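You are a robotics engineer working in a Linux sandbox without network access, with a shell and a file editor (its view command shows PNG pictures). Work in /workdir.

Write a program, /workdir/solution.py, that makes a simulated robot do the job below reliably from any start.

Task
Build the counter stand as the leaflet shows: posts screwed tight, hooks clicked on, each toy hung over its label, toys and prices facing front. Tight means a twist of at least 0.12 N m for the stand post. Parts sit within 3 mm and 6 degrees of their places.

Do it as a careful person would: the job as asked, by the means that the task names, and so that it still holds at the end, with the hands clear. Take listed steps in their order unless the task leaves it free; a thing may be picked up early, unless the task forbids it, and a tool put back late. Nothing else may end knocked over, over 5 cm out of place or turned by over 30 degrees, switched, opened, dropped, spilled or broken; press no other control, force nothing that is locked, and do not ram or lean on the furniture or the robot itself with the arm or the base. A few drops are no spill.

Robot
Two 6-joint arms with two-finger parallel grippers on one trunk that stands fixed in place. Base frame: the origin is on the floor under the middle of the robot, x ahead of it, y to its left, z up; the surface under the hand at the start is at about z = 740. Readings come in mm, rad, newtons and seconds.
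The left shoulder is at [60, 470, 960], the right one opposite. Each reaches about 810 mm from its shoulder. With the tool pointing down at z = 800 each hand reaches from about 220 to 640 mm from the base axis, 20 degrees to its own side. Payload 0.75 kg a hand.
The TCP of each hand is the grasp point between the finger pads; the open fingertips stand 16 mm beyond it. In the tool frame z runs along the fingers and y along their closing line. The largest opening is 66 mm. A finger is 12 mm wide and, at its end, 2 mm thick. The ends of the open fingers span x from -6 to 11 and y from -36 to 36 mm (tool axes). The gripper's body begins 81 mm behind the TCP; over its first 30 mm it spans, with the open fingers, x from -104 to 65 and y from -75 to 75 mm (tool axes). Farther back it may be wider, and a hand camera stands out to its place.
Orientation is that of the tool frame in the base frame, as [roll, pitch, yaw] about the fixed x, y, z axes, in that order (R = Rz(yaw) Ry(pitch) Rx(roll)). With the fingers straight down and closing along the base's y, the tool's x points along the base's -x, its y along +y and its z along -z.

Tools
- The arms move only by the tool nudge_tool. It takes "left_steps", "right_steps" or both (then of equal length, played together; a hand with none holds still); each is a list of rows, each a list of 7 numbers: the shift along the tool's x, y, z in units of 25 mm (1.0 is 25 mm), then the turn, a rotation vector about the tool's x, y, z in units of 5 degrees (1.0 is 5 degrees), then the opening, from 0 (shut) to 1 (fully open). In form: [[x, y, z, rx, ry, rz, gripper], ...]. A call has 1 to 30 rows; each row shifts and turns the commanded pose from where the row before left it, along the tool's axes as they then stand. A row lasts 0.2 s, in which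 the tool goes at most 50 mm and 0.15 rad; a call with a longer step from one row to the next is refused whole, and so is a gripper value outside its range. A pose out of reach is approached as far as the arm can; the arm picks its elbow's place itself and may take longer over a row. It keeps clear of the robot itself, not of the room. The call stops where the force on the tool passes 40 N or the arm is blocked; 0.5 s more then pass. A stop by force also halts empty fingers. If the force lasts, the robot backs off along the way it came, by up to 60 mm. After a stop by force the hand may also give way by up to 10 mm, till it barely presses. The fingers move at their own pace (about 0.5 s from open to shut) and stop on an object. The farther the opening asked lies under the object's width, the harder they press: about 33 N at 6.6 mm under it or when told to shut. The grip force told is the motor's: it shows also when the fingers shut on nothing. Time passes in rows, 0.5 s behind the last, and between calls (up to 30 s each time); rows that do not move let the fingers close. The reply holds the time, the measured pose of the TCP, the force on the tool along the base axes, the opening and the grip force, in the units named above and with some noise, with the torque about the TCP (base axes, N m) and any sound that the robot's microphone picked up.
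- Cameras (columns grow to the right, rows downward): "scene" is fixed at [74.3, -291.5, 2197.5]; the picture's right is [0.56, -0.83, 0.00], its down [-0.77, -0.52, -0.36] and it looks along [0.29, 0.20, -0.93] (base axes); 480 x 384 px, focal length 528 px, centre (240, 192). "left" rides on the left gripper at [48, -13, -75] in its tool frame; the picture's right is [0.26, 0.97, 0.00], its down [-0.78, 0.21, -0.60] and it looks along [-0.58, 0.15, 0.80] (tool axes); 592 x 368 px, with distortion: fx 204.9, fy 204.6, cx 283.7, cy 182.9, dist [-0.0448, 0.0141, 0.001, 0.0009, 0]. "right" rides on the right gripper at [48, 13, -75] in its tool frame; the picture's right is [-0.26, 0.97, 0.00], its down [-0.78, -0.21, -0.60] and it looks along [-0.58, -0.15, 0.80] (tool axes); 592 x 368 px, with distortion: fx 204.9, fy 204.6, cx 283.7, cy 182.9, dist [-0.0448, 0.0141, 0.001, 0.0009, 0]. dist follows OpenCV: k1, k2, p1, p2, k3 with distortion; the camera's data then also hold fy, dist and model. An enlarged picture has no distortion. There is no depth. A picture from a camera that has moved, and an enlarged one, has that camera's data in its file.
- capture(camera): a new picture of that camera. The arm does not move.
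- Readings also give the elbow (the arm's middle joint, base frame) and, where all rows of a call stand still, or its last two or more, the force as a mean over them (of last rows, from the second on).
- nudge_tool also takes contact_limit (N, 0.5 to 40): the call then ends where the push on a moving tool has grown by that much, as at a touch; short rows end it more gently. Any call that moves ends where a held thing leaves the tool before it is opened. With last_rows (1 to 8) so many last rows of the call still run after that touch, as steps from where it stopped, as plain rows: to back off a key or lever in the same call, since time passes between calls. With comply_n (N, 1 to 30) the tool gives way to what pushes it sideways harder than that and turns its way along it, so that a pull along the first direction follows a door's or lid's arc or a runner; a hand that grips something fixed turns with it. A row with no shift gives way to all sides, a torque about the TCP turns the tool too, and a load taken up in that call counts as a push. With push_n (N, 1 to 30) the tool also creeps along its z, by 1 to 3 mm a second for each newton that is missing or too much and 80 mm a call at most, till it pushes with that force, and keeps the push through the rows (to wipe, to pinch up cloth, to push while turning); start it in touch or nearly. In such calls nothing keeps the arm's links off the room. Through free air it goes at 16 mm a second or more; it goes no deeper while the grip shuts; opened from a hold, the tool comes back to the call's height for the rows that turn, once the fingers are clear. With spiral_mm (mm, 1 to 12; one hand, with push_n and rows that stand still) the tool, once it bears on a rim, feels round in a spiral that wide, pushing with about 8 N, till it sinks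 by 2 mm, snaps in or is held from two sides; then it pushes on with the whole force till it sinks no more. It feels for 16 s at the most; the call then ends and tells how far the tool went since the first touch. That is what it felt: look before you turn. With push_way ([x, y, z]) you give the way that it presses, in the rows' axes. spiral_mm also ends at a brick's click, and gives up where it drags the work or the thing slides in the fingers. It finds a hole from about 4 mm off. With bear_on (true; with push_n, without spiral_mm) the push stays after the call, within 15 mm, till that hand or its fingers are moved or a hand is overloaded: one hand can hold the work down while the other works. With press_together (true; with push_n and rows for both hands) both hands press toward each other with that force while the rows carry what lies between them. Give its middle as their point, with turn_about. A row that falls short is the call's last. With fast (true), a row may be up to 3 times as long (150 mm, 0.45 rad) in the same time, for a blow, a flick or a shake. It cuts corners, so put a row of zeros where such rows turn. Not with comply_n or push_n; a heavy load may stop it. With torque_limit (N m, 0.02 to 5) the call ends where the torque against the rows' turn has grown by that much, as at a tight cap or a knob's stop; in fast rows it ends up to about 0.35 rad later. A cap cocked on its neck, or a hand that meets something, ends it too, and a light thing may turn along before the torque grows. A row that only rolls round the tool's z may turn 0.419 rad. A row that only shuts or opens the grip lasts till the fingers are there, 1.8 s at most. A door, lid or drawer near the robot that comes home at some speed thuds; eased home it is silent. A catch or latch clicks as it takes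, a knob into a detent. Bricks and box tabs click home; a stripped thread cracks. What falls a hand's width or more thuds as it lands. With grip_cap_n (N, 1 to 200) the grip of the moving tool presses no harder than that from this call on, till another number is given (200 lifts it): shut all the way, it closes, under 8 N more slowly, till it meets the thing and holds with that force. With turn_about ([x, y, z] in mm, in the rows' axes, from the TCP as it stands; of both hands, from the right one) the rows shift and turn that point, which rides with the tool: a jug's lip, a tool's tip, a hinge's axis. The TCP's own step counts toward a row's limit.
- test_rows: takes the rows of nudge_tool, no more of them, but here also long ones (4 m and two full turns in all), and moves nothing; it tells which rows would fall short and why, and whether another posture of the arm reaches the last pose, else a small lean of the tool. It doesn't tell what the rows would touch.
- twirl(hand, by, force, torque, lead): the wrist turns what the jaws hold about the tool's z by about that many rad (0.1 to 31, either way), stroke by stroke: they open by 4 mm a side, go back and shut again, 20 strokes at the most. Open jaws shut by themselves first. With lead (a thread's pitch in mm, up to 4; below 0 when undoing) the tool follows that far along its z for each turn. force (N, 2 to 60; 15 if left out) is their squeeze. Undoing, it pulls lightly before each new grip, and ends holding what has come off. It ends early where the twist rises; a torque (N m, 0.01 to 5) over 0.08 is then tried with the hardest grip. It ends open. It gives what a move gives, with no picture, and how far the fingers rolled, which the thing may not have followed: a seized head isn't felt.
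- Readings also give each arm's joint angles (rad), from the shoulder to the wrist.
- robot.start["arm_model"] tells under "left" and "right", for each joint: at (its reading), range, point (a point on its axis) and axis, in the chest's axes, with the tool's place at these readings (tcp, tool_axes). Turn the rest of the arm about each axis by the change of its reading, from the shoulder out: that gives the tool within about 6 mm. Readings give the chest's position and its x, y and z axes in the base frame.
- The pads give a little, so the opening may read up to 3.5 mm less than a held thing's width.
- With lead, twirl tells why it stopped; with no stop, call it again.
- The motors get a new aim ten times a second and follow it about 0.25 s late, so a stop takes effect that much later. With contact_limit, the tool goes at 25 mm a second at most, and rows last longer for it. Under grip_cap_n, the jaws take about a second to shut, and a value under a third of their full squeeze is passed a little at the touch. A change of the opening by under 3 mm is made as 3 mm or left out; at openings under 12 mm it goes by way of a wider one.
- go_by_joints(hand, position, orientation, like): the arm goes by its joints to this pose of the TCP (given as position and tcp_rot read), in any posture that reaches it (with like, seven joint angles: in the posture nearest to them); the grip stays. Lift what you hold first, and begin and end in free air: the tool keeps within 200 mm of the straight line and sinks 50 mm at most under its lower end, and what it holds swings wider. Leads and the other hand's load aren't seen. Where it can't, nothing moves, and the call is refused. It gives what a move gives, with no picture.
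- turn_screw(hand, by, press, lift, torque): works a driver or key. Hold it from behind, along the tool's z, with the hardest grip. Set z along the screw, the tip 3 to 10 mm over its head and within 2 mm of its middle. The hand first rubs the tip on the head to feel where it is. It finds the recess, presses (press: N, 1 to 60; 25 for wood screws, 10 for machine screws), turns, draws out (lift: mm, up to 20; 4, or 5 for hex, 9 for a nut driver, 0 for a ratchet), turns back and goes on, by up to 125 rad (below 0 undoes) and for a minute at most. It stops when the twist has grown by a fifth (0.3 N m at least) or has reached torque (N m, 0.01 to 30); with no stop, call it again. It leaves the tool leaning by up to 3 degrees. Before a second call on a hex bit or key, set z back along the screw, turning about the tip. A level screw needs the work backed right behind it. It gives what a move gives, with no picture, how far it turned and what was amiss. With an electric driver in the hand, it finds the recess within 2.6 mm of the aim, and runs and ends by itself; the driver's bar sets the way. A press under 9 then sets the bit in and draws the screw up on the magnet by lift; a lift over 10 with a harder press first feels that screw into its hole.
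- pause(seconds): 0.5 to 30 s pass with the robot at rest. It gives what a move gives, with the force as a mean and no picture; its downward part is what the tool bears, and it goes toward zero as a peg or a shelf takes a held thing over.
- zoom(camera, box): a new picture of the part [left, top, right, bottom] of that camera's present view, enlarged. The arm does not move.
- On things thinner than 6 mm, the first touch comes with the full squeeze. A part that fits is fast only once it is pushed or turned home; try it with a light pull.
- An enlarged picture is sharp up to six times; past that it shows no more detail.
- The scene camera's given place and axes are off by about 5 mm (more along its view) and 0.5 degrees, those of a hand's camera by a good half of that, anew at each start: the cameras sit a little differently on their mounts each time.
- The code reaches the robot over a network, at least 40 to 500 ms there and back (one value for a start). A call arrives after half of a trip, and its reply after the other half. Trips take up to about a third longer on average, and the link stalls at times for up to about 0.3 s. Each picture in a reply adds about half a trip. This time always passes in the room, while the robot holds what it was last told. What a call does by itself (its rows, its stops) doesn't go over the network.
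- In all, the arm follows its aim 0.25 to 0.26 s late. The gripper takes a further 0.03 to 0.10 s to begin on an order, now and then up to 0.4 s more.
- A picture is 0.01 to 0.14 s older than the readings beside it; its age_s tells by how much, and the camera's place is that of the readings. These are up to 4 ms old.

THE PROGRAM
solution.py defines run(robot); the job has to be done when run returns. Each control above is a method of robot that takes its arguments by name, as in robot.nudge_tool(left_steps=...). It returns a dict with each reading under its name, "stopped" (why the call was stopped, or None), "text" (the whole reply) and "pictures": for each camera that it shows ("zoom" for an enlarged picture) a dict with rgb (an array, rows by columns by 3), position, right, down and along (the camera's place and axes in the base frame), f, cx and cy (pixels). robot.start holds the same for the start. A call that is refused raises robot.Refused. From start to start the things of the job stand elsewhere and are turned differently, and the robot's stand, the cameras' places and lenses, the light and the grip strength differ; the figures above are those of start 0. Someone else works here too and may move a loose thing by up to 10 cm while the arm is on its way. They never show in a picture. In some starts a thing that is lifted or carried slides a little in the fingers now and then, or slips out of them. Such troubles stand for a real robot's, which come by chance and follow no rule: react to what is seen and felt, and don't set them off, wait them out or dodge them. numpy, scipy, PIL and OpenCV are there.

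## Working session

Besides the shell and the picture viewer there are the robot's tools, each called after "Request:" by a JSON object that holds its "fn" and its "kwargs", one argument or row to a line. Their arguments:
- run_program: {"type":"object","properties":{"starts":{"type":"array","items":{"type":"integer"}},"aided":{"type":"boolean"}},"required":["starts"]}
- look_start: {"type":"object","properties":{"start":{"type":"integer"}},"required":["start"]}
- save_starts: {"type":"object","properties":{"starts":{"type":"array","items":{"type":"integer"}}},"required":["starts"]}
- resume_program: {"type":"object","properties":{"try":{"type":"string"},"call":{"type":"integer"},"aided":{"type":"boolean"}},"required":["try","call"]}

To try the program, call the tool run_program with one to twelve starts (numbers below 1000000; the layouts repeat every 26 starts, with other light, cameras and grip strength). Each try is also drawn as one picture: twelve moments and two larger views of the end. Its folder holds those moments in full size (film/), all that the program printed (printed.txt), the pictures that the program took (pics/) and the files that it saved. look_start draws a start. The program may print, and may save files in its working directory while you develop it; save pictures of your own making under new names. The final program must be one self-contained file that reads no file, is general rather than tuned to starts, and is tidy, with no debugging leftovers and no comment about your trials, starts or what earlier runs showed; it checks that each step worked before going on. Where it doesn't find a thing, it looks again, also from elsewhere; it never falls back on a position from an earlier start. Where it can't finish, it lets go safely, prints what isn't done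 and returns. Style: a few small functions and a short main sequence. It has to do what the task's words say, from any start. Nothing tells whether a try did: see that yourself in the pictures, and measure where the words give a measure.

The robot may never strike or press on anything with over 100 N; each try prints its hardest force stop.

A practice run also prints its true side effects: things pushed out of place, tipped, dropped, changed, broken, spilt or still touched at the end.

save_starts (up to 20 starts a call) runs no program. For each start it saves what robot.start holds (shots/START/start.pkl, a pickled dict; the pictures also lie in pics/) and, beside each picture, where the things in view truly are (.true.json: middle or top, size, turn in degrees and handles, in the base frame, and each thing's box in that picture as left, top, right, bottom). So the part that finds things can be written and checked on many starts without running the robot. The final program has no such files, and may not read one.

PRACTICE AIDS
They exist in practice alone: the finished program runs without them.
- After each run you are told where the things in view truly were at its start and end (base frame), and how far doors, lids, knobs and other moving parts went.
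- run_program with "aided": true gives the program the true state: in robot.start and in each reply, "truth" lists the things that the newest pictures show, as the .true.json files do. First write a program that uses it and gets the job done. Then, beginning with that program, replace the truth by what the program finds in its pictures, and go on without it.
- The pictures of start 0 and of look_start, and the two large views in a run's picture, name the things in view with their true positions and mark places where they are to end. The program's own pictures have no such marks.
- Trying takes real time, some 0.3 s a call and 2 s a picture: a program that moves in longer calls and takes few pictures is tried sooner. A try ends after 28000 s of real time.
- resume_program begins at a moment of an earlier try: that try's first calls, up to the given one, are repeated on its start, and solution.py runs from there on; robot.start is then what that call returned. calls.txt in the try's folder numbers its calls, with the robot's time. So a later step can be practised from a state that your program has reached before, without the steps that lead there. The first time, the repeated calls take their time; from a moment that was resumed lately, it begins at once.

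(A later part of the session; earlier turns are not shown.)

```bash
cd /workdir && wc -l src/* && cat src/00* src/10* src/50*
```

```text
    31 src/00_head.py
    67 src/10_geometry.py
   153 src/20_shapes.py
    94 src/30_belief.py
   184 src/40_vision.py
    53 src/45_print.py
   363 src/50_arm.py
   120 src/60_world.py
   216 src/65_survey.py
   154 src/70_kinds.py
   280 src/80_handling.py
   103 src/85_fastening.py
   124 src/87_towing.py
    98 src/90_main.py
  2040 total
"""Builds the counter toy stand of the leaflet with two soft arms.

All places (the arms' links, the cameras, the parts) are frames of one Kalman filter, which is fed by fitting the
parts' known outlines to enlarged pictures. Each part is found, picked, handed over if need be, set into its place
and looked at again. Lengths are in mm and angles in rad; a part's front is its -y and its top its +z.
"""
import contextlib
import functools
import itertools
from dataclasses import dataclass

import cv2
import numpy as np
from numpy.lib.stride_tricks import sliding_window_view
from numpy.linalg import inv, norm
from scipy.optimize import linear_sum_assignment
from scipy.spatial import ConvexHull
from scipy.spatial.transform import Rotation

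DEG = np.pi / 180
X, Y, Z = np.eye(3)
TABLE = 740.0
RANDOM = np.random.default_rng(0)


class Mishap(Exception):
    """A step did not go as it should."""


class NoWay(Mishap):
    """A move cannot be planned, so nothing has moved."""
# ------------------------------------------------------------------------------------------------------- geometry

def unit(vector):
    vector = np.asarray(vector, float)
    return vector / (norm(vector, axis=-1, keepdims=True) + 1e-12)


def pose(place=(0, 0, 0), turn=(0, 0, 0)):
    """Rigid transform from a shift and a rotation vector. Like the functions below, it also takes stacks."""
    place, turn = np.broadcast_arrays(place, turn)
    result = np.zeros(place.shape[:-1] + (4, 4))
    result[..., :3, :3] = Rotation.from_rotvec(1.0 * turn.reshape(-1, 3)).as_matrix().reshape(place.shape + (3,))
    result[..., :3, 3], result[..., 3, 3] = place, 1
    return result


def facing(place, z, y):
    """The pose at `place` that has the given z axis, and its y axis as near to `y` as can be."""
    z, x = unit(z), unit(np.cross(y, z))
    top = np.stack(np.broadcast_arrays(x, np.cross(z, x), z, place), -1)
    return np.concatenate([top, 0 * top[..., :1, :] + [0, 0, 0, 1]], -2)


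def screw(motion):
    """The pose that a twist (three shifts, three turns) leads to."""
    half = pose(turn=motion[..., 3:] / 2)
    return half @ pose(motion[..., :3], motion[..., 3:] / 2)


def turn_of(transform):
    return Rotation.from_matrix(transform[..., :3, :3]).as_rotvec()


def twist_of(transform):
    turn = turn_of(transform)
    return np.concatenate([Rotation.from_rotvec(-turn / 2).apply(transform[..., :3, 3]), turn], -1)


def apply(transform, points):
    moved = np.atleast_2d(points) @ transform[..., :3, :3].swapaxes(-1, -2) + transform[..., None, :3, 3]
    return moved[..., 0, :] if np.ndim(points) == 1 else moved


def adjoint(transform):
    """The matrix that takes twists from the transform's inner axes to its outer ones."""
    x, y, z = transform[:3, 3]
    result = np.zeros((6, 6))
    result[:3, :3] = result[3:, 3:] = transform[:3, :3]
    result[:3, 3:] = np.array([[0, -z, y], [z, 0, -x], [-y, x, 0]]) @ transform[:3, :3]
    return result


def line(start, end, step):
    """Poses along the straight line from one pose to another, both included, about `step` mm apart."""
    shift, turn = end[:3, 3] - start[:3, 3], turn_of(inv(start) @ end)
    part = np.linspace(0, 1, 2 + int(max(norm(shift), 330 * norm(turn)) / step))[:, None]
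    return pose(part * shift) @ start @ pose(turn=part * turn)


def compass(count):
    """Level unit vectors all round."""
    return apply(pose(turn=np.arange(count)[:, None] * 2 * np.pi / count * Z), X)


def scatter(shift, turn):
    """Covariance of a twist, from standard deviations in mm and in degrees."""
    return np.diag(np.r_[np.ones(3) * shift, np.ones(3) * turn * DEG] ** 2)
# ------------------------------------------------------------------------------------------------------- the arms

AXES = [2, 1, 1, 2, 1, 2]
LINKS = pose([(0, 0, 0), (0, 0, 0), (59.55, 0, 300), (0, 0, 300), (0, 0, 0), (0, 0, 0), (0, 0, 199.7)])
SPINS = np.pad(np.cross(np.eye(3), np.eye(3)[AXES, None]), [(0, 0), (0, 1), (0, 1)])
LOWEST, HIGHEST = np.array([-2.4, -1.5, 0.55, -3.0, 0.22, -3.0]), np.array([2.4, 1.2, 2.85, 3.0, 2.15, 3.0])
SWAY = np.array([600, 600, 450, 200, 250, 150])
STIFFNESS = np.array([43, 265, 227, 78, 37, 10.4]) * 1000
WEIGHTS = [(1, 7.8, (20, 0, 200)), (2, 4.9, (0, 0, 100)), (3, 3.9, (0, 0, -50)), (5, 6.9, (-9, 0, 91))]
SHOULDERS = box([60], (470, -470), [960])
CAMERA_PLACES = {"left": (48.2, -13.0, -74.8), "right": (48.05, 12.55, -75.4)}
WOBBLE = scatter(0.45, 0.08)
WIDEST = 66.0


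def bends(joints):
    joints = joints[..., None, None]
    return np.eye(4) + np.sin(joints) * SPINS + (1 - np.cos(joints)) * (SPINS @ SPINS)


def chain(links, joints):
    """The poses of the six links and of the tool."""
    turns, poses = bends(joints), [np.eye(4)]
    for k in range(6):
        poses.append(poses[-1] @ links[k] @ turns[..., k, :, :])
    return poses[1:] + [poses[-1] @ links[6]]


def joints_for(tool):
    """Joint angles of an ideal arm, elbow up and wrist bent forward, for a tool pose given from its shoulder."""
    x, y, z = np.moveaxis(tool[..., :3, 3] - LINKS[6, 2, 3] * tool[..., :3, 2], -1, 0)
    upper, fore, crook = norm(LINKS[2, :3, 3]), LINKS[3, 2, 3], np.arctan2(LINKS[2, 0, 3], LINKS[2, 2, 3])
    elbow = np.arccos(np.clip((x * x + y * y + z * z - upper ** 2 - fore ** 2) / (2 * upper * fore), -1, 1))
    lean = np.arctan2(np.hypot(x, y), z) - np.arctan2(fore * np.sin(elbow), upper + fore * np.cos(elbow))
    joints = np.stack([np.arctan2(y, x), lean - crook, elbow + crook, 0 * x, 0 * x, 0 * x], -1)
    rest = chain(LINKS, joints)[2][..., :3, :3].swapaxes(-1, -2) @ tool[..., :3, :3]
    joints[..., 3] = np.arctan2(rest[..., 1, 2], rest[..., 0, 2])
    joints[..., 4] = np.arccos(rest[..., 2, 2].clip(-1, 1))
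    joints[..., 5] = np.arctan2(rest[..., 2, 1], -rest[..., 2, 0])
    return joints


def levers(links, point):
    """The joints' torques for a unit force at a point and for a unit torque."""
    axes = np.stack([link[..., :3, axis] for link, axis in zip(links, AXES)], -2)
    return np.cross(axes, point[..., None, :] - np.stack([link[..., :3, 3] for link in links[:6]], -2)), axes


def leeway(joints):
    """How far, in rad, the joints are from their ends, and the wrist from coming over the shoulder."""
    lean, elbow = joints[..., 1], joints[..., 2]
    ahead = 0.2 * np.cos(lean) + np.sin(lean) + np.sin(lean + elbow) - 0.27
    return np.minimum(np.minimum(joints - LOWEST, HIGHEST - joints).min(-1), ahead)


def finger_balls():
    depths, *sides = np.array([(-z, *xs, *ys) for z, xs, ys in FINGER_SECTIONS]).T
    balls, z = [], 14.0
    while z > -75:
        left, right, inner, outer = (np.interp(-z, depths, side) for side in sides)
        r = (outer - inner) / 2
        balls += [(x, inner + r, z, r)
                  for x in np.linspace(left + 0.7 * r, right - 0.7 * r, 2 + int((right - left) / (2 * r + 3)))]
        z -= r + 2
    return np.vstack([balls, np.multiply(balls, [1, -1, 1, 1])])


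FINGER_BALLS = finger_balls()
PALM_BALLS = np.array([*((x, y, -92, 19) for x in (-18, 8) for y in range(-63, 64, 21)),
                       *((x, y, z, 20) for x, z in [(51, -85), (45, -105), (-90, -106), (-90, -122), (-60, -108)]
                         for y in both(13)), *((-8, 0, z, 40) for z in (-125, -160, -200))], float)


def hand_balls(width):
    fingers = FINGER_BALLS + np.sign(FINGER_BALLS) * [0, 0.5, 0, 0] * np.asarray(width)[..., None, None]
    return np.concatenate([fingers, 0 * fingers[..., :1, :] + PALM_BALLS], -2)


def hand_shapes(tool, width):
    return [(PALM, tool)] + [(finger, tool @ pose(y * Y)) for finger, y in zip(FINGERS, both(width / 2))]


def moved(transform, balls):
    centres = apply(transform, balls[..., :3])
    return np.concatenate([centres, 0 * centres[..., :1] + balls[..., 3:]], -1)


def clearance(balls, obstacles, enough=30.0):
    """For each set of balls, its least distance from the obstacles (shape, pose), but no more than `enough`."""
    flat = balls.reshape(-1, 4)
    gaps, columns = np.full(len(flat), enough), flat.T.copy()
    reach = columns[3] + enough
    for shape, placed in obstacles:
        axes = placed[:3, :3]
        middle, half = axes @ shape.middle + placed[:3, 3], abs(axes) @ (shape.high - shape.middle)
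        near = np.flatnonzero(abs(columns[2] - middle[2]) < reach + half[2])
        for k in (1, 0):
            near = near[abs(columns[k, near] - middle[k]) < reach[near] + half[k]]
        if len(near):
            found = shape.distance((flat[near, :3] - placed[:3, 3]) @ axes) - flat[near, 3]
            gaps[near] = np.minimum(gaps[near], found)
    return gaps.reshape(balls.shape[:-1]).min(-1)


def straighten(path, clear_part):
    """Cuts those corners of a path that can be cut."""
    for _ in range(2):
        rest, path = np.vstack([np.linspace(a, b, 4)[:-1] for a, b in itertools.pairwise(path)]), [path[-1]]
        while len(rest):
            first = next((k for k, joints in enumerate(rest[:-1]) if clear_part(path[-1], joints) == 1), len(rest) - 1)
            path, rest = [*path, rest[first]], rest[:first]


class Camera(Frame):
    def __init__(self, belief, name, data, arm=None):
        self.name, self.arm, self.told = name, arm, camera_pose(data)
        self.focal, self.centre = data["f"], np.array([data["cx"], data["cy"]])
        self.size = np.array(data["rgb"].shape[1::-1])
        if arm:
            self.told = pose(CAMERA_PLACES[name], turn_of(inv(arm.tool.pose) @ self.told))
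        super().__init__(belief, arm and arm.tool, self.told, scatter(2.5, 0.3) if arm else scatter((5, 5, 10), 0.5))

    def covers(self, point):
        x, y, z = apply(inv(self.pose), point)
        return (np.abs([x, y]) * self.focal < 0.65 * self.size * z).all()


class Arm:
    """An arm whose true geometry is learnt from pictures, and whose sag and stiction are learnt as it moves."""

    def __init__(self, world, side):
        self.world, self.side, self.sign = world, side, 1 if side == "left" else -1
        self.shoulder = pose(SHOULDERS[int(side == "right")])
        self.links = [Frame(world.belief, None, self.shoulder, scatter(7, (0.4, 0.4, 1)))]
        for link, axis, offset in zip(LINKS[1:], AXES[1:], (0.7, 0.7, 3, 3, 3)):
            cov = scatter(1, 0.2 + offset * np.eye(3)[axis])
            self.links.append(Frame(world.belief, self.links[-1], link, cov))
        self.tool = Frame(world.belief, self.links[-1], LINKS[6], WOBBLE)
        self.tips = Body(world.belief, "fingertips", FINGERTIPS)
        self.tips.put(self.tool, np.eye(4), scatter(0.1, 0.2))
        self.read(world.robot.start)
        self.camera = Camera(world.belief, side, world.robot.start["pictures"][side], self)
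        self.aim, self.astray, self.goal = self.reading, True, self.joints
        self.opening, self.held = WIDEST, None
        self.give = np.array([[0, -1.5, -1, 0, 0, 0], [0, -2.4, -2.7, -13, -7, 0], [4.5, 11, 6.7, 2, 2, 5]]).T / 1000
        self.give_cov = np.eye(3) * (abs(self.give[:, None]) / 4 + [0.002, 0, 0]) ** 2

    def read(self, reply):
        turn = Rotation.from_euler("xyz", reply[self.side + "_tcp_rot"]).as_rotvec()
        self.reading, self.width = pose(reply[self.side + "_position"], turn), reply[self.side + "_width"]
        self.moment, self.squeeze = reply[self.side + "_moment"], reply[self.side + "_gripper_force"]
        self.force = np.array(reply[self.side + "_wrist_force"])
        self.bend_to(self.reading)

    def bend_to(self, reading):
        self.joints = joints_for(inv(self.shoulder) @ reading)
        for link, bend in zip(self.links, bends(self.joints)):
            link.joint = bend

    @property
    def other(self):
        return next(arm for arm in self.world.arms if arm is not self)

    def poses(self, joints):
        return chain([frame.local for frame in (*self.links, self.tool)], joints)

    def solve(self, tool):
        """Joint angles for true tool poses; those out of reach come out with no leeway."""
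        back = inv(self.links[0].local)
        joints = ideal = joints_for(back @ tool)
        for _ in range(3):
            joints = (joints + ideal - joints_for(back @ self.poses(joints)[6]) + np.pi) % (2 * np.pi) - np.pi
        return np.where(leeway(ideal)[..., None] > -0.12, joints, ideal)

    def shapes(self, joints=None, width=None):
        links = self.poses(self.joints if joints is None else joints)
        hand = hand_shapes(links[6], self.width if width is None else width)
        return [(UPPER_ARM, links[1]), (FOREARM, links[3])] + hand

    def obstacles(self):
        return self.world.obstacles(self.held) + self.other.shapes()

    def room(self, joints, obstacles, width=None, load=None):
        """How far the arm, and the balls of a load in its tool, stay from the obstacles and from the arm itself."""
        links = self.poses(joints)
        hand = moved(links[6], hand_balls(self.width if width is None else width))
        if load is not None:
            hand = np.concatenate([moved(links[6], load), hand], -2)
        fore = moved(links[3], np.array([(0, 0, z, 40) for z in range(-300, 0, 50)]))
        inside = (hand[..., :-3, :3] - links[3][..., None, :3, 3]) @ links[3][..., :3, :3] - FOREARM.middle
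        own = (abs(inside) - FOREARM.high + FOREARM.middle).max(-1) - hand[..., :-3, 3] + 20
        return np.minimum(clearance(np.concatenate([hand, fore], -2), obstacles), own.min(-1))

    def effort(self, steps, obstacles, widths, least=0.8):
        """How awkward it is for the tool to pass through these poses in turn; infinite where it cannot."""
        joints = self.solve(np.array(steps))
        ease, swing = leeway(joints).min(0), abs(np.diff(joints, axis=0)).max((0, -1))
        able, gaps = (ease > 0) & (swing < 0.9), np.zeros(ease.shape)
        if able.any():
            gaps[able] = self.room(joints[:, able], obstacles, np.broadcast_to(widths, able.shape)[able]).min(0)
        costs = 3 * np.exp(-ease.clip(0) / 0.2) + swing + 4 * np.exp((least - gaps.clip(least)) / 3)
        return np.where(able & (gaps > least), costs, np.inf)

    def load(self):
        return moved(self.held.local, self.held.kind.balls) if self.held else None

    def give_terms(self, joints, ways):
        links = chain(LINKS, joints)
        gravity = sum(-weight * levers(links, apply(links[k], point))[0][..., 2] * (np.arange(6) <= k)
                      for k, weight, point in WEIGHTS) / 1000
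        return np.stack(np.broadcast_arrays(1.0, gravity, ways), -1)

    def command(self, joints, ways=0.0):
        """What the motors have to be told for joints that move these ways to get to these angles."""
        return joints + (self.give * self.give_terms(joints, ways)).sum(-1)

    def aim_for(self, commands):
        return self.shoulder @ chain(LINKS, commands)[6]

    def play(self, commands):
        aims = [self.aim]
        for aim in self.aim_for(commands):
            aims.extend(line(aims[-1], aim, 49)[1:])
        steps = inv(aims[:-1]) @ np.array(aims[1:])
        rows = np.c_[steps[:, :3, 3] / 25, turn_of(steps) / (5 * DEG), np.full(len(steps), self.opening / WIDEST)]
        for some in np.array_split(rows, 1 + (len(rows) - 1) // 30):
            self.send(some.tolist())
        self.aim = aims[-1]

    def send(self, rows):
        reply = self.world.call("nudge_tool", **{self.side + "_steps": rows})
        if reply["stopped"] or "out of reach" in reply["text"]:
            self.halt(reply["stopped"] or f"the {self.side} arm fell short")

    def halt(self, reason):
        self.aim, self.astray, self.goal = self.reading, True, self.joints
        raise Mishap(reason)

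    def grip(self, opening):
        self.opening = float(np.clip(opening, 0, WIDEST))
        self.send([[0.0] * 6 + [self.opening / WIDEST]])

    def open_to(self, opening):
        if abs(opening - self.opening) > 1:
            self.grip(opening)

    def follow(self, path, pace=40.0, free=True, push=0.0):
        """Goes along a path of joint angles at `pace` mm a row. `push` is added to the motors' aims on the way."""
        path = np.vstack([np.linspace(a, b, 16) for a, b in itertools.pairwise(path)])
        tools = chain(LINKS, path)[6]
        steps = twist_of(inv(tools[:-1]) @ tools[1:])
        lengths = np.max([norm(steps[:, :3], axis=1), 330 * norm(steps[:, 3:], axis=1),
                          200 * abs(np.diff(path, axis=0)).max(1)], 0) + 1e-6
        gone = np.cumsum(lengths) - lengths / 2
        rows = np.r_[0, np.cumsum(lengths / np.minimum(pace, 10 + np.minimum(gone, gone[-1] - gone)))]
        times = np.linspace(0, rows[-1], 2 + int(rows[-1]))
        joints = np.array([np.interp(times, rows, column) for column in path.T]).T
        ways = np.tanh(np.diff(joints, axis=0) / 0.0003)
        commands = self.command(np.vstack([joints, joints[[-1] * 3]]), np.vstack([ways[0], ways, ways[[-1, -1]], 0 * ways[0]]))
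        commands[1:-1] += push
        self.play(commands)
        if abs(self.joints - joints[-1])[:3].max() > 0.15:
            self.halt(f"the {self.side} arm is not where it was sent")
        self.goal = joints[-1]
        self.arrive(norm(joints[-1] - joints[0]), ways[-1], free)

    def arrive(self, distance, ways, free):
        """Forgets what held only for the last posture, and learns from where the joints came to rest."""
        kept = np.exp(-distance / 0.8)
        self.tool.local = LINKS[6] @ screw(kept * twist_of(inv(LINKS[6]) @ self.tool.local))
        self.tool.fade(kept)
        self.tool.loosen((1 - kept ** 2) * WOBBLE)
        self.give_cov[:, 0, 0] += (1 - kept ** 2) * 0.0015 ** 2 + 0.0004 ** 2
        if free and norm(self.force) < 9:
            terms = self.give_terms(self.goal, ways)
            shared = (self.give_cov @ terms[..., None])[..., 0]
            gain = shared * (abs(ways) > 0.8)[:, None] / ((shared * terms).sum(1) + 0.0025 ** 2)[:, None]
            self.give += gain * (self.goal - self.joints).clip(-0.02, 0.02)[:, None]
            self.give_cov -= gain[..., None] * shared[:, None]

    def glide(self, tool, pace=12.0, free=True):
        """Moves the tool along a straight line."""
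        path = self.solve(line(self.tool.pose, tool, 10))
        if leeway(path).min() < -0.03 or abs(np.diff(path, axis=0)).max() > 0.5:
            raise NoWay(f"the {self.side} arm cannot follow a straight line here")
        self.follow(path, pace, free)

    def press(self, force, point, wiggle):
        """Pushes for a moment with a force (N) at a point, circling by so many mm round the line of the push."""
        links = self.poses(self.goal)
        circle = self.solve(pose(wiggle * apply(facing(0 * Z, force, (1, 2, 3)), compass(6))) @ links[6])
        self.follow(np.vstack([self.goal, circle, self.goal]), 2, False, levers(links, point)[0] @ force / STIFFNESS)

    def settle(self, tool, point=(0, 0, 0), within=1.2):
        """Brings the tool, in free air, to a pose near by, until the given point of it is there."""
        for _ in range(5):
            miss = inv(tool) @ self.tool.pose
            if norm(apply(miss, point) - point, axis=-1).max() < within and norm(turn_of(miss)) < within / 120:
                return
            self.glide(tool)
            within *= 1.1
        if norm((self.tool.pose - tool)[:3, 3]) > 9:
            raise Mishap(f"the {self.side} hand is held up")

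    def detour(self, joints, spread):
        """A random posture near the given one, mostly with the hand higher up and drawn back."""
        if RANDOM.random() < spread / 3:
            return (joints + RANDOM.normal((0, -0.2, 0, 0, 0, 0), 170 / SWAY)).clip(LOWEST + 0.05, HIGHEST - 0.05)
        tool = self.poses(joints)[6] @ pose(RANDOM.uniform(-50, 0) * Z, RANDOM.normal(0, 0.2 * spread, 3))
        return self.solve(pose(RANDOM.normal((-20, 0, 70 - 30 * spread), 10 + 70 * spread)) @ tool)

    def route(self, goal):
        """A clear path of joint angles to the goal. Trees of paths grow from both ends till they meet."""
        obstacles, load = self.obstacles(), self.load()
        ends = np.array([self.joints, goal])
        tools, gaps = self.poses(ends)[6], self.room(ends, obstacles, load=load)

        def clear_part(start, end):
            joints = np.linspace(start, end, int(norm((end - start) * SWAY) / 18) + 3)[1:]
            away = norm(self.poses(joints)[6][:, None, :3, 3] - tools[:, :3, 3], axis=2)
            needed = np.minimum(np.minimum(gaps - 1, 0.7 * gaps) + 0.2 * (away - 30).clip(0), 25).min(1)
            clear = self.room(joints, obstacles, load=load) > np.minimum(needed, caution * needed)
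            return 1 if clear.all() else 0.8 * clear.argmin() / len(clear)

        trees = [ends[:1]], [ends[1:]]
        for k in range(700 if gaps[1] > -3 else 0):
            near, far, caution = trees[k % 2], trees[1 - k % 2], np.interp(k, (100, 600), (1, 0.4))
            target = self.detour(near[RANDOM.integers(len(near))][-1], min(k / 30, 1)) if k else ends[0]
            if k and leeway(target) < 0:
                continue
            for tree in (near, far):
                path = tree[norm(([path[-1] for path in tree] - target) * SWAY, axis=1).argmin()]
                part = clear_part(path[-1], target)
                target = path[-1] + part * (target - path[-1])
                tree.append(np.vstack([path, target]))
            if part == 1:
                return straighten(np.vstack([trees[0][-1][:-1], trees[1][-1][::-1]]), clear_part)
        raise NoWay(f"no clear way for the {self.side} arm")

    def park(self):
        goal = self.solve(facing((40, 250 * self.sign, 1120), -Z, self.sign * X))
        if abs(goal - self.joints).max() > 0.1:
            self.travel(goal)

    def duck(self, eye, spots):
        """If the arm hides many of the spots from the eye, takes it to a place over the trunk where it hides few."""
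        if hidden(spots, eye, self.shapes()).mean() > 0.05:
            postures = RANDOM.uniform(LOWEST + 0.05, HIGHEST - 0.05, (3000, 6)) * [1, 1, 1, 0, 1, 0]
            x, y = self.poses(postures)[6][:, :2, 3].T
            postures = postures[(abs(x) < 200) & (abs(y) < 600)]
            self.travel(min([self.joints, *postures[self.room(postures, self.obstacles()) > 29]],
                            key=lambda joints: hidden(spots, eye, self.shapes(joints)).sum()))

    def travel(self, goal):
        """Goes through free air to the given joint angles."""
        if self.astray:
            command = self.command(self.joints)
            self.aim, self.astray = self.aim_for(command), False
            like = np.insert(command * np.where(np.equal(AXES, 2), -self.sign, 1), 2, 0)
            self.world.call("go_by_joints", hand=self.side, position=self.aim[:3, 3].tolist(), like=like.tolist(),
                            orientation=Rotation.from_matrix(self.aim[:3, :3]).as_euler("xyz").tolist())
        self.follow(self.route(goal))
```

```bash
cd /workdir && cat src/70* src/80*
```

```text
# ------------------------------------------------------------------------------------------- how parts are handled

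BACK = pose(-45 * Z)
MAKESHIFT = 10  # A grip that costs so much serves for picking up only.


def pinches(point, closing, ahead, tilts, width, cost=0.0, depth=8.0):
    """Grips (tool pose, width, cost) whose tips reach `depth` mm past a point, tilted about the closing line."""
    return [(facing(point, apply(pose(turn=tilt * DEG * closing), ahead), side * closing)
             @ pose((-3.5, 0, depth - 15.5)), width, cost) for tilt in tilts for side in both(1)]


def opening_for(width):
    return np.minimum(width + 13, WIDEST)


class Kind:
    """A sort of part: its grips, its `way` into its seat, and the `spots` that meet the seat within `slack`.

    It may be pushed on with `force`, and has jammed if it then still lags by `jam` mm. In picking it up, the hand
    may be askew by one of the angles `skews`, since the part lines itself up as the fingers shut.
    """

    def __init__(self, shape, grips, way, spots, slack=4.5, force=9.0, jam=9.0, skews=(0,)):
        self.shape, self.balls, self.way, self.spots = shape, shape.balls(9), way, np.array(spots, float)
        self.turns, self.slack, self.force, self.jam, self.skews = shape.turns, slack, force, jam, np.array(skews) * DEG
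        tools, widths, costs = (np.array(column) for column in zip(*grips))
        hands = moved(tools @ pose(-Z * [[[0]], [[15]], [[30]]]), hand_balls(opening_for(widths)))
        kept = clearance(hands, [(shape, np.eye(4))]).min(0) > 1.5
        self.grips, self.widths, self.costs = self.turns[:, None] @ tools[kept], widths[kept], costs[kept]

    def cost_of(self, grip):
        """The cost of the listed grip that is nearest to the given one."""
        return self.costs[norm(self.grips[..., :3, 3] - grip[:3, 3], axis=2).min(0).argmin()]

    def handover_costs(self, grip, width):
        """For each grip of a second hand, how near it comes to the hand that has the given grip."""
        giver = [part for back in (0, 20, 45) for part in hand_shapes(grip @ pose(-back * Z), opening_for(width))]
        hands = moved(np.array([self.grips, self.grips @ pose(-25 * Z)]), hand_balls(opening_for(self.widths)))
        gaps = clearance(hands, giver + hand_shapes(grip, width), 16).min(0)
        return np.where(gaps > 5, 6 - gaps / 8 + self.costs, np.inf)

    def handovers(self):
        return np.array([self.handover_costs(*grip).min(0) for grip in zip(self.grips[0], self.widths)])


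class Part(Body):
    """A body that a `step` of the leaflet puts at the pose `seat` of its `host`, where it meets its `mates`."""

    def __init__(self, belief, step, name, kind, host, seat, mates=()):
        super().__init__(belief, name, kind.shape)
        self.kind, self.host, self.seat, self.home, self.other_mates = kind, host, seat, host.home @ seat, mates
        self.spread, self.propped = 4.0, 0.7 if kind.shape is PRICE else 9.0
        self.step, self.done, self.tries, self.turned = step, False, 0, 0.0

    @property
    def mates(self):
        return self.other_mates or [self.host]

    def way(self, run_up=0):
        """The poses by which the part goes into its seat, after one that lies `run_up` mm before them."""
        steps = self.kind.way
        if run_up:
            steps = np.array([pose(run_up * unit(steps[0, :3, 3] - steps[1, :3, 3])) @ steps[0], *steps])
        return self.host.pose @ steps @ self.seat

    def offset(self, goal):
        """How far the spots that meet the seat lie from where they would be in the given pose."""
        spots = self.kind.spots
        return norm(apply(goal @ self.kind.turns, spots) - apply(self.pose, spots), axis=2).max(1).min()

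    def sits(self, slack):
        seat = self.host.pose @ self.seat
        tilt = norm(seat[:3, 2] - self.pose[:3, 2]) if self.shape is POST else self.shape.mismatch(seat, self.pose)
        note('SITS', self.name, misfit(self))  # DEV
        return self.offset(seat) < slack and tilt < 6 * DEG

    def read_print(self, picture, placed, screens):
        """Adds up how the part looks, for each flip that keeps its outline and each design, and takes the best flip."""
        middle, read = self.shape.middle * Z, {CARD: read_card, PRICE: read_price}.get(self.shape)
        side = unit(inv(placed)[:3, 3] - middle)[1]
        if read and abs(side) > 0.25:
            rgb, shows = face_in(picture, self.shape, placed, screens)
            scores = np.array([read(rgb[::up, ::up], shows[::up, ::up], front == (side < 0))
                               for up in (1, -1) for front in (True, False)])
            if scores.max() > 0.3 and shows.mean() > 0.35:
                looks = self.looks + scores * shows.mean()
                flip = looks.max(1).argmax()
                note('  PRINT', self.name, flip, scores[flip])  # DEV
                self.looks = looks[np.arange(4) ^ flip]
                self.relabel(pose(middle, np.pi * [0 * X, Z, Y, X][flip]) @ pose(-middle))


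def post_grips():
    for z, width, cost in ((50, 20, 0), (120, 20, 1.5), (185, 12, 3)):
        for tilt in (-30, 0, 20, 35, 50, 60):
            yield from pinches(z * Z, Y, X, [tilt], width, cost, 8 + abs(tilt) / 15)
    yield from pinches(13 * Z, Y, X, (30, 36, 39, 42), 28, 4, 6)


def bar_grips():
    for x in (-85, -42, -18, 0, 18, 42, 85):
        yield from pinches((x, -11.75, 12), Y, -Z, (-45, -38, -20, 0, 20, 38, 45), 3.5, abs(x) / 30, 7)
    for x, side in itertools.product((-85, -42, 0, 42, 85), both(1)):
        yield from pinches((x, -11.75, 11), Z, side * Y, (-35, 0, 35), 22, 1 + abs(x) / 60)
    for x, aside in itertools.product(STUDS, (-0.2, 0, 0.2)):
        yield from pinches((x, 0, 37), unit((1, aside, 0)), -Z, range(-60, 61, 20), 20, MAKESHIFT + 9 * abs(aside), 9)


def header_grips():
    for x in range(-100, 101, 25):
        yield from pinches((x, 0, 48), Y, -Z, (0, 20, 32, 42), 4, abs(x) / 30, 13)
    for x in (-50, 0, 50):
        yield from pinches((x, 0, 30), Z, Y, (-35, 0, 35), 60, 4, 6)


def hook_grips():
    for roll in np.linspace(-112.5, 112.5, 11):
        closing, ahead = apply(pose(turn=roll * DEG * Y), [X, -Z])
        for y in (-30, -56):
            yield from pinches((0, y, 11.8), closing, ahead, (-40, -20, 0, 20, 40), 3, abs(roll) / 100 - y / 60, 6)
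    for side in both(1):
        yield from pinches((side * 7, 0, -6), Y, -side * X, range(-60, 61, 20), 10.6, 2, 4)
    yield from pinches((0, -81.3, 22), Y, -Z, (-90, -45, 0, 45, 90), 2.7, 2, 5)
    yield from pinches((0, 0, -6), X, -Z, range(-180, 1, 30), 24, 1, 6)


def card_grips():
    for side in both(1):
        for x, z, tilts, cost in ((26, 47, range(-45, 136, 15), 0), (26, 32, range(45, 136, 15), 0),
                                  (30, -49, range(60, 211, 15), 1), (31, -5, (60, 90, 120), 2)):
            yield from pinches((side * x, 0, z), side * Y, -Z, tilts, 1.6, cost, 7 - 2 * cost)
    yield from pinches((0, 0, -50), Y, Z, (-30, 0, 30), 1.6, 2, 4)
    yield from pinches((0, -12, -13), X, Y, (-40, 0, 40), 46, 4, 7)


def price_grips():
    for x in (-15, 0, 15):
        yield from pinches((x, 0, 17), Y, -Z, range(-100, 101, 10), 11, abs(x) / 15, 7)
    yield from pinches((0, 0, 17), X, -Z, [*range(-60, 61, 10), *range(90, 271, 30)], 52, 1.5, 3)


def drop_way(*heights):
    return pose(np.outer(heights, Z))


POSTS = Kind(POST, post_grips(), drop_way(17, 2), [(0, 0, 0)], slack=8, jam=7.5)
BARS = Kind(BAR, bar_grips(), drop_way(82, 62, 30, 0), [(x, 0, 0) for x in STUDS])
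HEADERS = Kind(HEADER, header_grips(), drop_way(31, 8, 0), [(x, 0, 0) for x in STUDS])
HOOKS = Kind(HOOK, hook_grips(), drop_way(26, 0), [(0, 0, -15)], skews=(0, -15, 15, -30, 30))
PRICES = Kind(PRICE, price_grips(), drop_way(20, -1), [(0, 0, 0)], force=6, jam=11.5, skews=(0, -15, 15, -30, 30))
CARDS = Kind(CARD, card_grips(), pose([(0, -46, 8), (0, -38, 8), (0, -24, 3), (0, 0, 2)]), [(0, 0, 43)],
             force=1.5, skews=(0, -20, 20, -35, 35, -45, 45))
# --------------------------------------------------------------------------------- picking, handing over, setting in

NUDGE = scatter((1.5, 1.5, 0), (0, 0, 0.4))


def pick_costs(world, part, obstacles):
    """The cost of each grip on a part that lies on the table, by arm, skew, turn and grip, and the tool poses."""
    kind, skews = part.kind, part.kind.skews[:, None, None]
    tips = part.pose @ kind.grips @ pose(8 * Z)
    tools = tips @ pose(turn=skews[..., None] * (X if kind is CARDS else tips[..., 2, :3])) @ pose(-8 * Z)
    steps = [tools @ BACK, tools @ pose(-20 * Z), tools, pose(40 * Z) @ tools]
    costs = np.array([arm.effort(steps, obstacles, opening_for(kind.widths + 16 * abs(skews))) for arm in world.arms])
    return costs + kind.costs + (2 if kind is CARDS else 8) * abs(skews), tools


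def seat_costs(arm, part, grips, widths, least=0.8):
    """The cost of setting a part into its seat with each of some grips."""
    tools, obstacles = [step @ grips for step in part.way(25)], arm.world.obstacles(part)
    return arm.effort(tools + [tools[-1] @ BACK], obstacles, opening_for(widths), least)


def costs_to_go(world, part):
    """For each arm and grip, the least cost of getting the part into its seat, by handovers if need be."""
    kind = part.kind
    costs = np.array([seat_costs(arm, part, kind.grips, kind.widths).min(0) for arm in world.arms])
    costs += np.where(kind.costs < MAKESHIFT, kind.costs, np.inf)
    for _ in range(3):
        costs = np.minimum(costs, (kind.handovers + costs[::-1, None]).min(2))
    return costs


def reach_for(arm, body, grip, opening):
    """Brings the open fingers round a body, looking on the way whether it is still there."""
    world = arm.world
    arm.open_to(opening)
    arm.travel(arm.solve(body.pose @ grip @ BACK))
    body.loosen(NUDGE, pose(body.middle))
    for back in (45, 18):
        arm.settle(body.pose @ grip @ pose(-back * Z), within=back / 12)
        if not (world.look(arm.camera, (body.pose @ grip)[:3, 3], 75, body)[0] or world.glimpse(body)):
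            body.known = body is arm.other.held
            raise Mishap(f"the {body.name} is not where it was")
    arm.settle(body.pose @ grip, within=1.8)


def close_on(arm, part, grip, width):
    arm.grip(0)
    note('GRIP', part.name, width, arm.width, arm.squeeze)  # DEV
    if not 0.9 * width - 2 < arm.width < width + 7:
        part.known = part is arm.other.held
        let_go(arm, width)
        raise Mishap(f"the fingers missed the {part.name}")
    part.put(arm.tool, inv(grip), scatter((2.5, 1, 2.5), (3, 4, 3)), arm.tool.pose)
    arm.held = part


def let_go(arm, width=0):
    arm.held = None
    arm.grip(opening_for(max(width, arm.width + 1)))
    arm.glide(arm.tool.pose @ BACK, free=False)


def lift(arm, part):
    """Takes a part clear: back out of its seat, out from under what leans on it, or else straight up."""
    world, shift = arm.world, 40 * Z
    others = [(other.shape, other.pose) for other in world.parts if other.known and other is not part]
    if min(map(part.offset, part.way())) < 20:
        for step in part.way(10)[-2::-1]:
            if part.offset(part.way()[-1]) < norm((step - part.way()[-1])[:3, 3]):
                arm.glide(pose((step - part.pose)[:3, 3]) @ arm.tool.pose, 8, free=False)
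        return
    if clearance(moved(drop_way(12, 18, 24, 30) @ part.pose, part.kind.balls), others).min() < -2:
        shifts = np.linspace(0.2, 1, 9)[:, None, None] * (75 * compass(16) + 10 * Z)
        gaps = clearance(moved(pose(shifts) @ part.pose, part.kind.balls), world.things(part), 10)
        costs = arm.effort(pose(shifts) @ arm.tool.pose, arm.obstacles(), arm.width) - gaps.sum(0)
        note('PULL', costs)  # DEV
        if costs.min() < np.inf:
            arm.glide(pose(shifts[-1, costs.argmin()]) @ arm.tool.pose, 8, free=False)
    arm.glide(pose(shift) @ arm.tool.pose, free=False)


def pick(world, part, later):
    """Picks a part up, minding what each arm and grip will cost `later`. Returns the arm."""
    kind, (costs, tools) = part.kind, pick_costs(world, part, world.obstacles())
    costs += np.broadcast_to(later, (2, len(kind.widths)))[:, None, None]
    side, skew, turn, grip = np.unravel_index((costs + part.tries * RANDOM.random(costs.shape)).argmin(), costs.shape)
    note('PICK', part.name, side, skew, turn, grip, costs.min().round(1), np.isfinite(costs).sum(), kind.grips[0, grip, :3, 3], kind.grips[0, grip, :3, 2])  # DEV
    if costs.min() == np.inf:
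        raise NoWay(f"no hand gets at the {part.name}")
    arm, angle, width = world.arms[side], kind.skews[skew], kind.widths[grip]
    arm.other.park()
    reach_for(arm, part, inv(part.pose) @ tools[skew, turn, grip], opening_for(width + 16 * abs(angle)))
    if angle and kind is CARDS:
        arm.glide(arm.tool.pose @ pose(50 * abs(angle) * np.sign(arm.tool.pose[2, 1]) * Y))
    close_on(arm, part, kind.grips[turn, grip], width)
    lift(arm, part)
    return arm


def meeting(giver, part, grip, width):
    """The giver's joint angles at which the other hand best takes the part with this grip, and the cost."""
    taker, count = giver.other, 2500
    places = RANDOM.uniform((300, -160, 860), (520, 160, 1120), (count, 3))
    gives = facing(places, RANDOM.normal((0.3, -giver.sign, -0.3), 0.6, (count, 3)), RANDOM.normal(0, 1, (count, 3)))
    takes = gives @ part.local @ grip
    ease = np.minimum(leeway(giver.solve(gives)), leeway(taker.solve(takes)))
    gives, takes = (tools[np.argsort(-ease)[:250]] for tools in (gives, takes))
    obstacles = giver.world.obstacles(part)
    costs = giver.effort([gives, gives @ BACK], obstacles, giver.width, 22) + gives[:, 2, 3] / 100
    costs += taker.effort([takes, takes @ BACK], obstacles, width, 22)
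    costs += np.where(clearance(moved(gives, giver.load()), obstacles) > 22, 0, np.inf)
    costs += norm(giver.solve(gives) - giver.joints, axis=1) / 4
    return giver.solve(gives[costs.argmin()]), costs.min()


def hand_over(giver, part):
    world, taker, kind = giver.world, giver.other, part.kind
    costs = kind.handover_costs(inv(part.local), giver.width) + costs_to_go(world, part)[world.arms.index(taker)]
    options = []
    for turn, grip in zip(*np.unravel_index(np.argsort(costs, axis=None)[:12], costs.shape)):
        joints, cost = meeting(giver, part, kind.grips[turn, grip], kind.widths[grip])
        options.append((cost + costs[turn, grip], joints, kind.grips[turn, grip], kind.widths[grip]))
    cost, joints, grip, width = min(options, key=lambda option: option[0])
    note('HANDOVER', part.name, costs.min().round(1), np.array([o[0] for o in options]).round(), grip[:3, 3], grip[:3, 2])  # DEV
    if cost == np.inf:
        raise NoWay(f"the {part.name} cannot be handed over")
    taker.park()
    giver.travel(joints)
    examine(giver, part, [part.middle], -(part.pose @ grip)[:3, 2])
    reach_for(taker, part, grip, opening_for(width))
    close_on(taker, part, inv(part.pose) @ taker.tool.pose, width)
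    let_go(giver)
    return taker


def examine(arm, part, spots, way, tools=()):
    """Measures how a part lies in the fingers, from where the other hand is not in the way of some tool poses."""
    world, kept_free = arm.world, [shape for tool in tools for shape in arm.shapes(arm.solve(tool))]
    for looseness in (1, 3, 9):
        part.loosen(looseness * scatter((3, 0.3, 3), (1, 6, 1)), arm.tool.pose)
        world.view(arm.other, np.array(spots), way, 120 + part.shape.radius, kept_free)
        if any([world.look(hand.camera, part.middle, part.shape.radius + 25, part)[0] for hand in (arm.other, arm)]):
            return
        way = unit(way) + RANDOM.normal(0, 0.5, 3)
    put_down(arm, part)
    raise Mishap(f"the {part.name} does not show in the fingers")


def put_down(arm, part, reserved=()):
    """Lays a part on a free spot of the table, as nearly as may be in a way that it can rest."""
    world, count = arm.world, 4000
    tilts = RANDOM.normal(0, (1, 1, 0), (count, 3)) * RANDOM.uniform(-0.5, 1, (count, 1)).clip(0)
    places = pose(RANDOM.uniform((270, -520, 0), (750, 620, 0), (count, 3)), RANDOM.uniform(0, 7, (count, 1)) * Z)
    rests = RANDOM.integers(min(len(part.shape.rests), 2 if part.kind is CARDS else 3), size=count)
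    places = places @ pose(turn=tilts) @ part.shape.rests[rests]
    places[:, 2, 3] += world.base.pose[2, 3] + 1 - apply(places, np.vstack(part.shape.ends))[..., 2].min(1)
    things, tools = [*world.things(part), *world.stand_to_be(world.base.pose), *reserved], places @ inv(part.local)
    costs = arm.effort([pose(50 * Z) @ tools, tools, tools @ BACK], world.obstacles(part) + things, WIDEST, 0)
    order = np.argsort(costs + 10 * norm(tilts, axis=1))[:600]
    gaps = clearance(moved(places[order], part.kind.balls[::2]), things + FURNITURE[1:], 45)
    costs = (costs + 10 * norm(tilts, axis=1) + 3 * rests)[order] + np.where(gaps > 5, -gaps / 3, np.inf)
    if costs.min() == np.inf:
        raise NoWay(f"there is no room to put the {part.name} down")
    arm.other.park()
    arm.travel(arm.solve(pose(50 * Z) @ tools[order[costs.argmin()]]))
    arm.glide(tools[order[costs.argmin()]], 6, free=False)
    part.hang_on(None)
    let_go(arm)
    part.loosen(scatter(3, 2), pose(part.middle))
    part.known = world.glimpse(part)


def carry_to_seat(arm, part):
    """Brings a held part before its seat, by handovers if need be. Returns the arm that then holds it."""
    world, turns = arm.world, part.kind.turns
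    for _ in range(6):
        costs = seat_costs(arm, part, turns @ inv(part.local), arm.width, -1)
        note('SEAT', costs.min().round(1))  # DEV
        if costs.min() == np.inf or part.kind.cost_of(inv(part.local)) >= MAKESHIFT:
            arm = hand_over(arm, part)
            continue
        part.relabel(inv(turns[costs.argmin()]))
        arm.other.park()
        arm.travel(arm.solve(part.way(25)[0] @ inv(part.local)))
        tools, front = part.way() @ inv(part.local), [0, -0.7 * arm.sign, 0.4] - world.base.pose[:3, 1]
        examine(arm, part, apply(part.way()[0], part.kind.spots), front, [tools[0], tools[-1], tools[-1] @ BACK])
        if seat_costs(arm, part, inv(part.local)[None], arm.width, -1) < np.inf:
            return arm
    raise Mishap(f"no grip gets the {part.name} to its seat")


def line_up(arm, part):
    """Brings a held part, by sight, to where its way into the seat begins."""
    world, spots = arm.world, part.kind.spots
    world.base.loosen(NUDGE)
    if not world.glimpse(world.base):
        raise Mishap("the base is not where it was")
    for cameras in ([arm.other.camera, world.scene], [arm.other.camera, arm.camera, world.scene]):
        for spot, camera in itertools.product(apply(part.way()[0], spots), cameras):
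            world.look(camera, spot, 70, part, *part.mates)
        arm.settle(part.way()[0] @ inv(part.local), apply(part.local, spots))


def lag_at(arm, part, step):
    """Looks how far a held part lags behind a step of its way."""
    part.loosen(scatter((3, 0.3, 3), (1, 3, 1)), arm.tool.pose)
    arm.world.base.loosen(NUDGE / 4)
    for camera in (arm.other.camera, arm.camera):
        arm.world.look(camera, part.middle, part.shape.radius + 25, part, *part.mates)
    note('STEP', step, misfit(part), arm.force)  # DEV
    return part.offset(part.way()[step])


def slide_in(arm, part):
    """Whether a part slides home. Where it sticks, it is coaxed on by pushing and wiggling."""
    kind = part.kind
    for step, ahead in enumerate(unit(np.diff(part.way()[:, :3, 3], axis=0)), 1):
        arm.glide(part.way()[step] @ inv(part.local), 5, free=False)
        forces = [kind.force, kind.force / 2]
        while (lag := lag_at(arm, part, step)) > kind.jam / 2 and forces:
            arm.press(forces.pop() * ahead, apply(part.pose, kind.spots.mean(0)), 2)
        if lag > kind.jam:
            return False
    return True


def set_in(arm, part):
    for _ in range(3):
        line_up(arm, part)
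        if slide_in(arm, part):
            part.hang_on(part.host)
            return let_go(arm)
        lift(arm, part)
    raise Mishap(f"the {part.name} jams")


def looks_seated(world, part, slack):
    """Looks, from several sides if need be, whether a part sits in its seat. None if it does not show at all."""
    radius, verdict = part.shape.radius, None
    for way in (None, (0.5, -1, 0.5), (-0.5, -1, 0.7), (0, -1, 0.3)):
        part.loosen(scatter(2, 100 / radius), pose(part.middle))
        world.base.loosen(NUDGE)
        if way:
            arm = world.free_arm(part.middle)
            arm.other.park()
            world.view(arm, part.middle, world.base.pose[:3, :3] @ way, 140 + radius)
        seen = [world.look(arm.camera, part.middle, radius + 40, *part.mates, part)[-1] for arm in world.arms
                if arm.camera.covers(part.middle) and norm(arm.camera.pose[:3, 3] - part.middle) < 300 + radius]
        if any(seen) and (verdict := part.sits(slack)):
            break
    return verdict


def check_seated(world, part):
    if not (verdict := looks_seated(world, part, part.kind.slack)):
        part.hang_on(None)
        part.known, part.done = verdict is not None, False
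        raise Mishap(f"the {part.name} does not sit in its seat")


def attempt(world, step, *arguments):
    """Whether a step worked. If not, the empty hands draw back and what may have moved is no longer trusted."""
    try:
        step(world, *arguments)
        return True
    except (Mishap, ValueError, IndexError, cv2.error) as mishap:
        print("Mishap:", mishap)
        if not isinstance(mishap, Mishap): note('CRASH', traceback.format_exc())  # DEV
        dropped = "left the tool" in str(mishap)
        note('MISHAP', mishap, [arm.width for arm in world.arms])  # DEV
    for arm in world.arms:
        if (part := arm.held) and (dropped or arm.width < 0.9 * part.kind.widths.min() - 2):
            arm.held, part.known = None, min(map(part.offset, part.way())) < 15
            part.put(*((part.host, part.seat) if part.known else (None, part.pose)), scatter(2, 2))
    for arm in 2 * sorted(world.arms, key=lambda arm: arm.held is not None):
        with contextlib.suppress(Mishap):
            arm.park()
    with contextlib.suppress(Mishap):
        locate(world, world.base)
    return False
```

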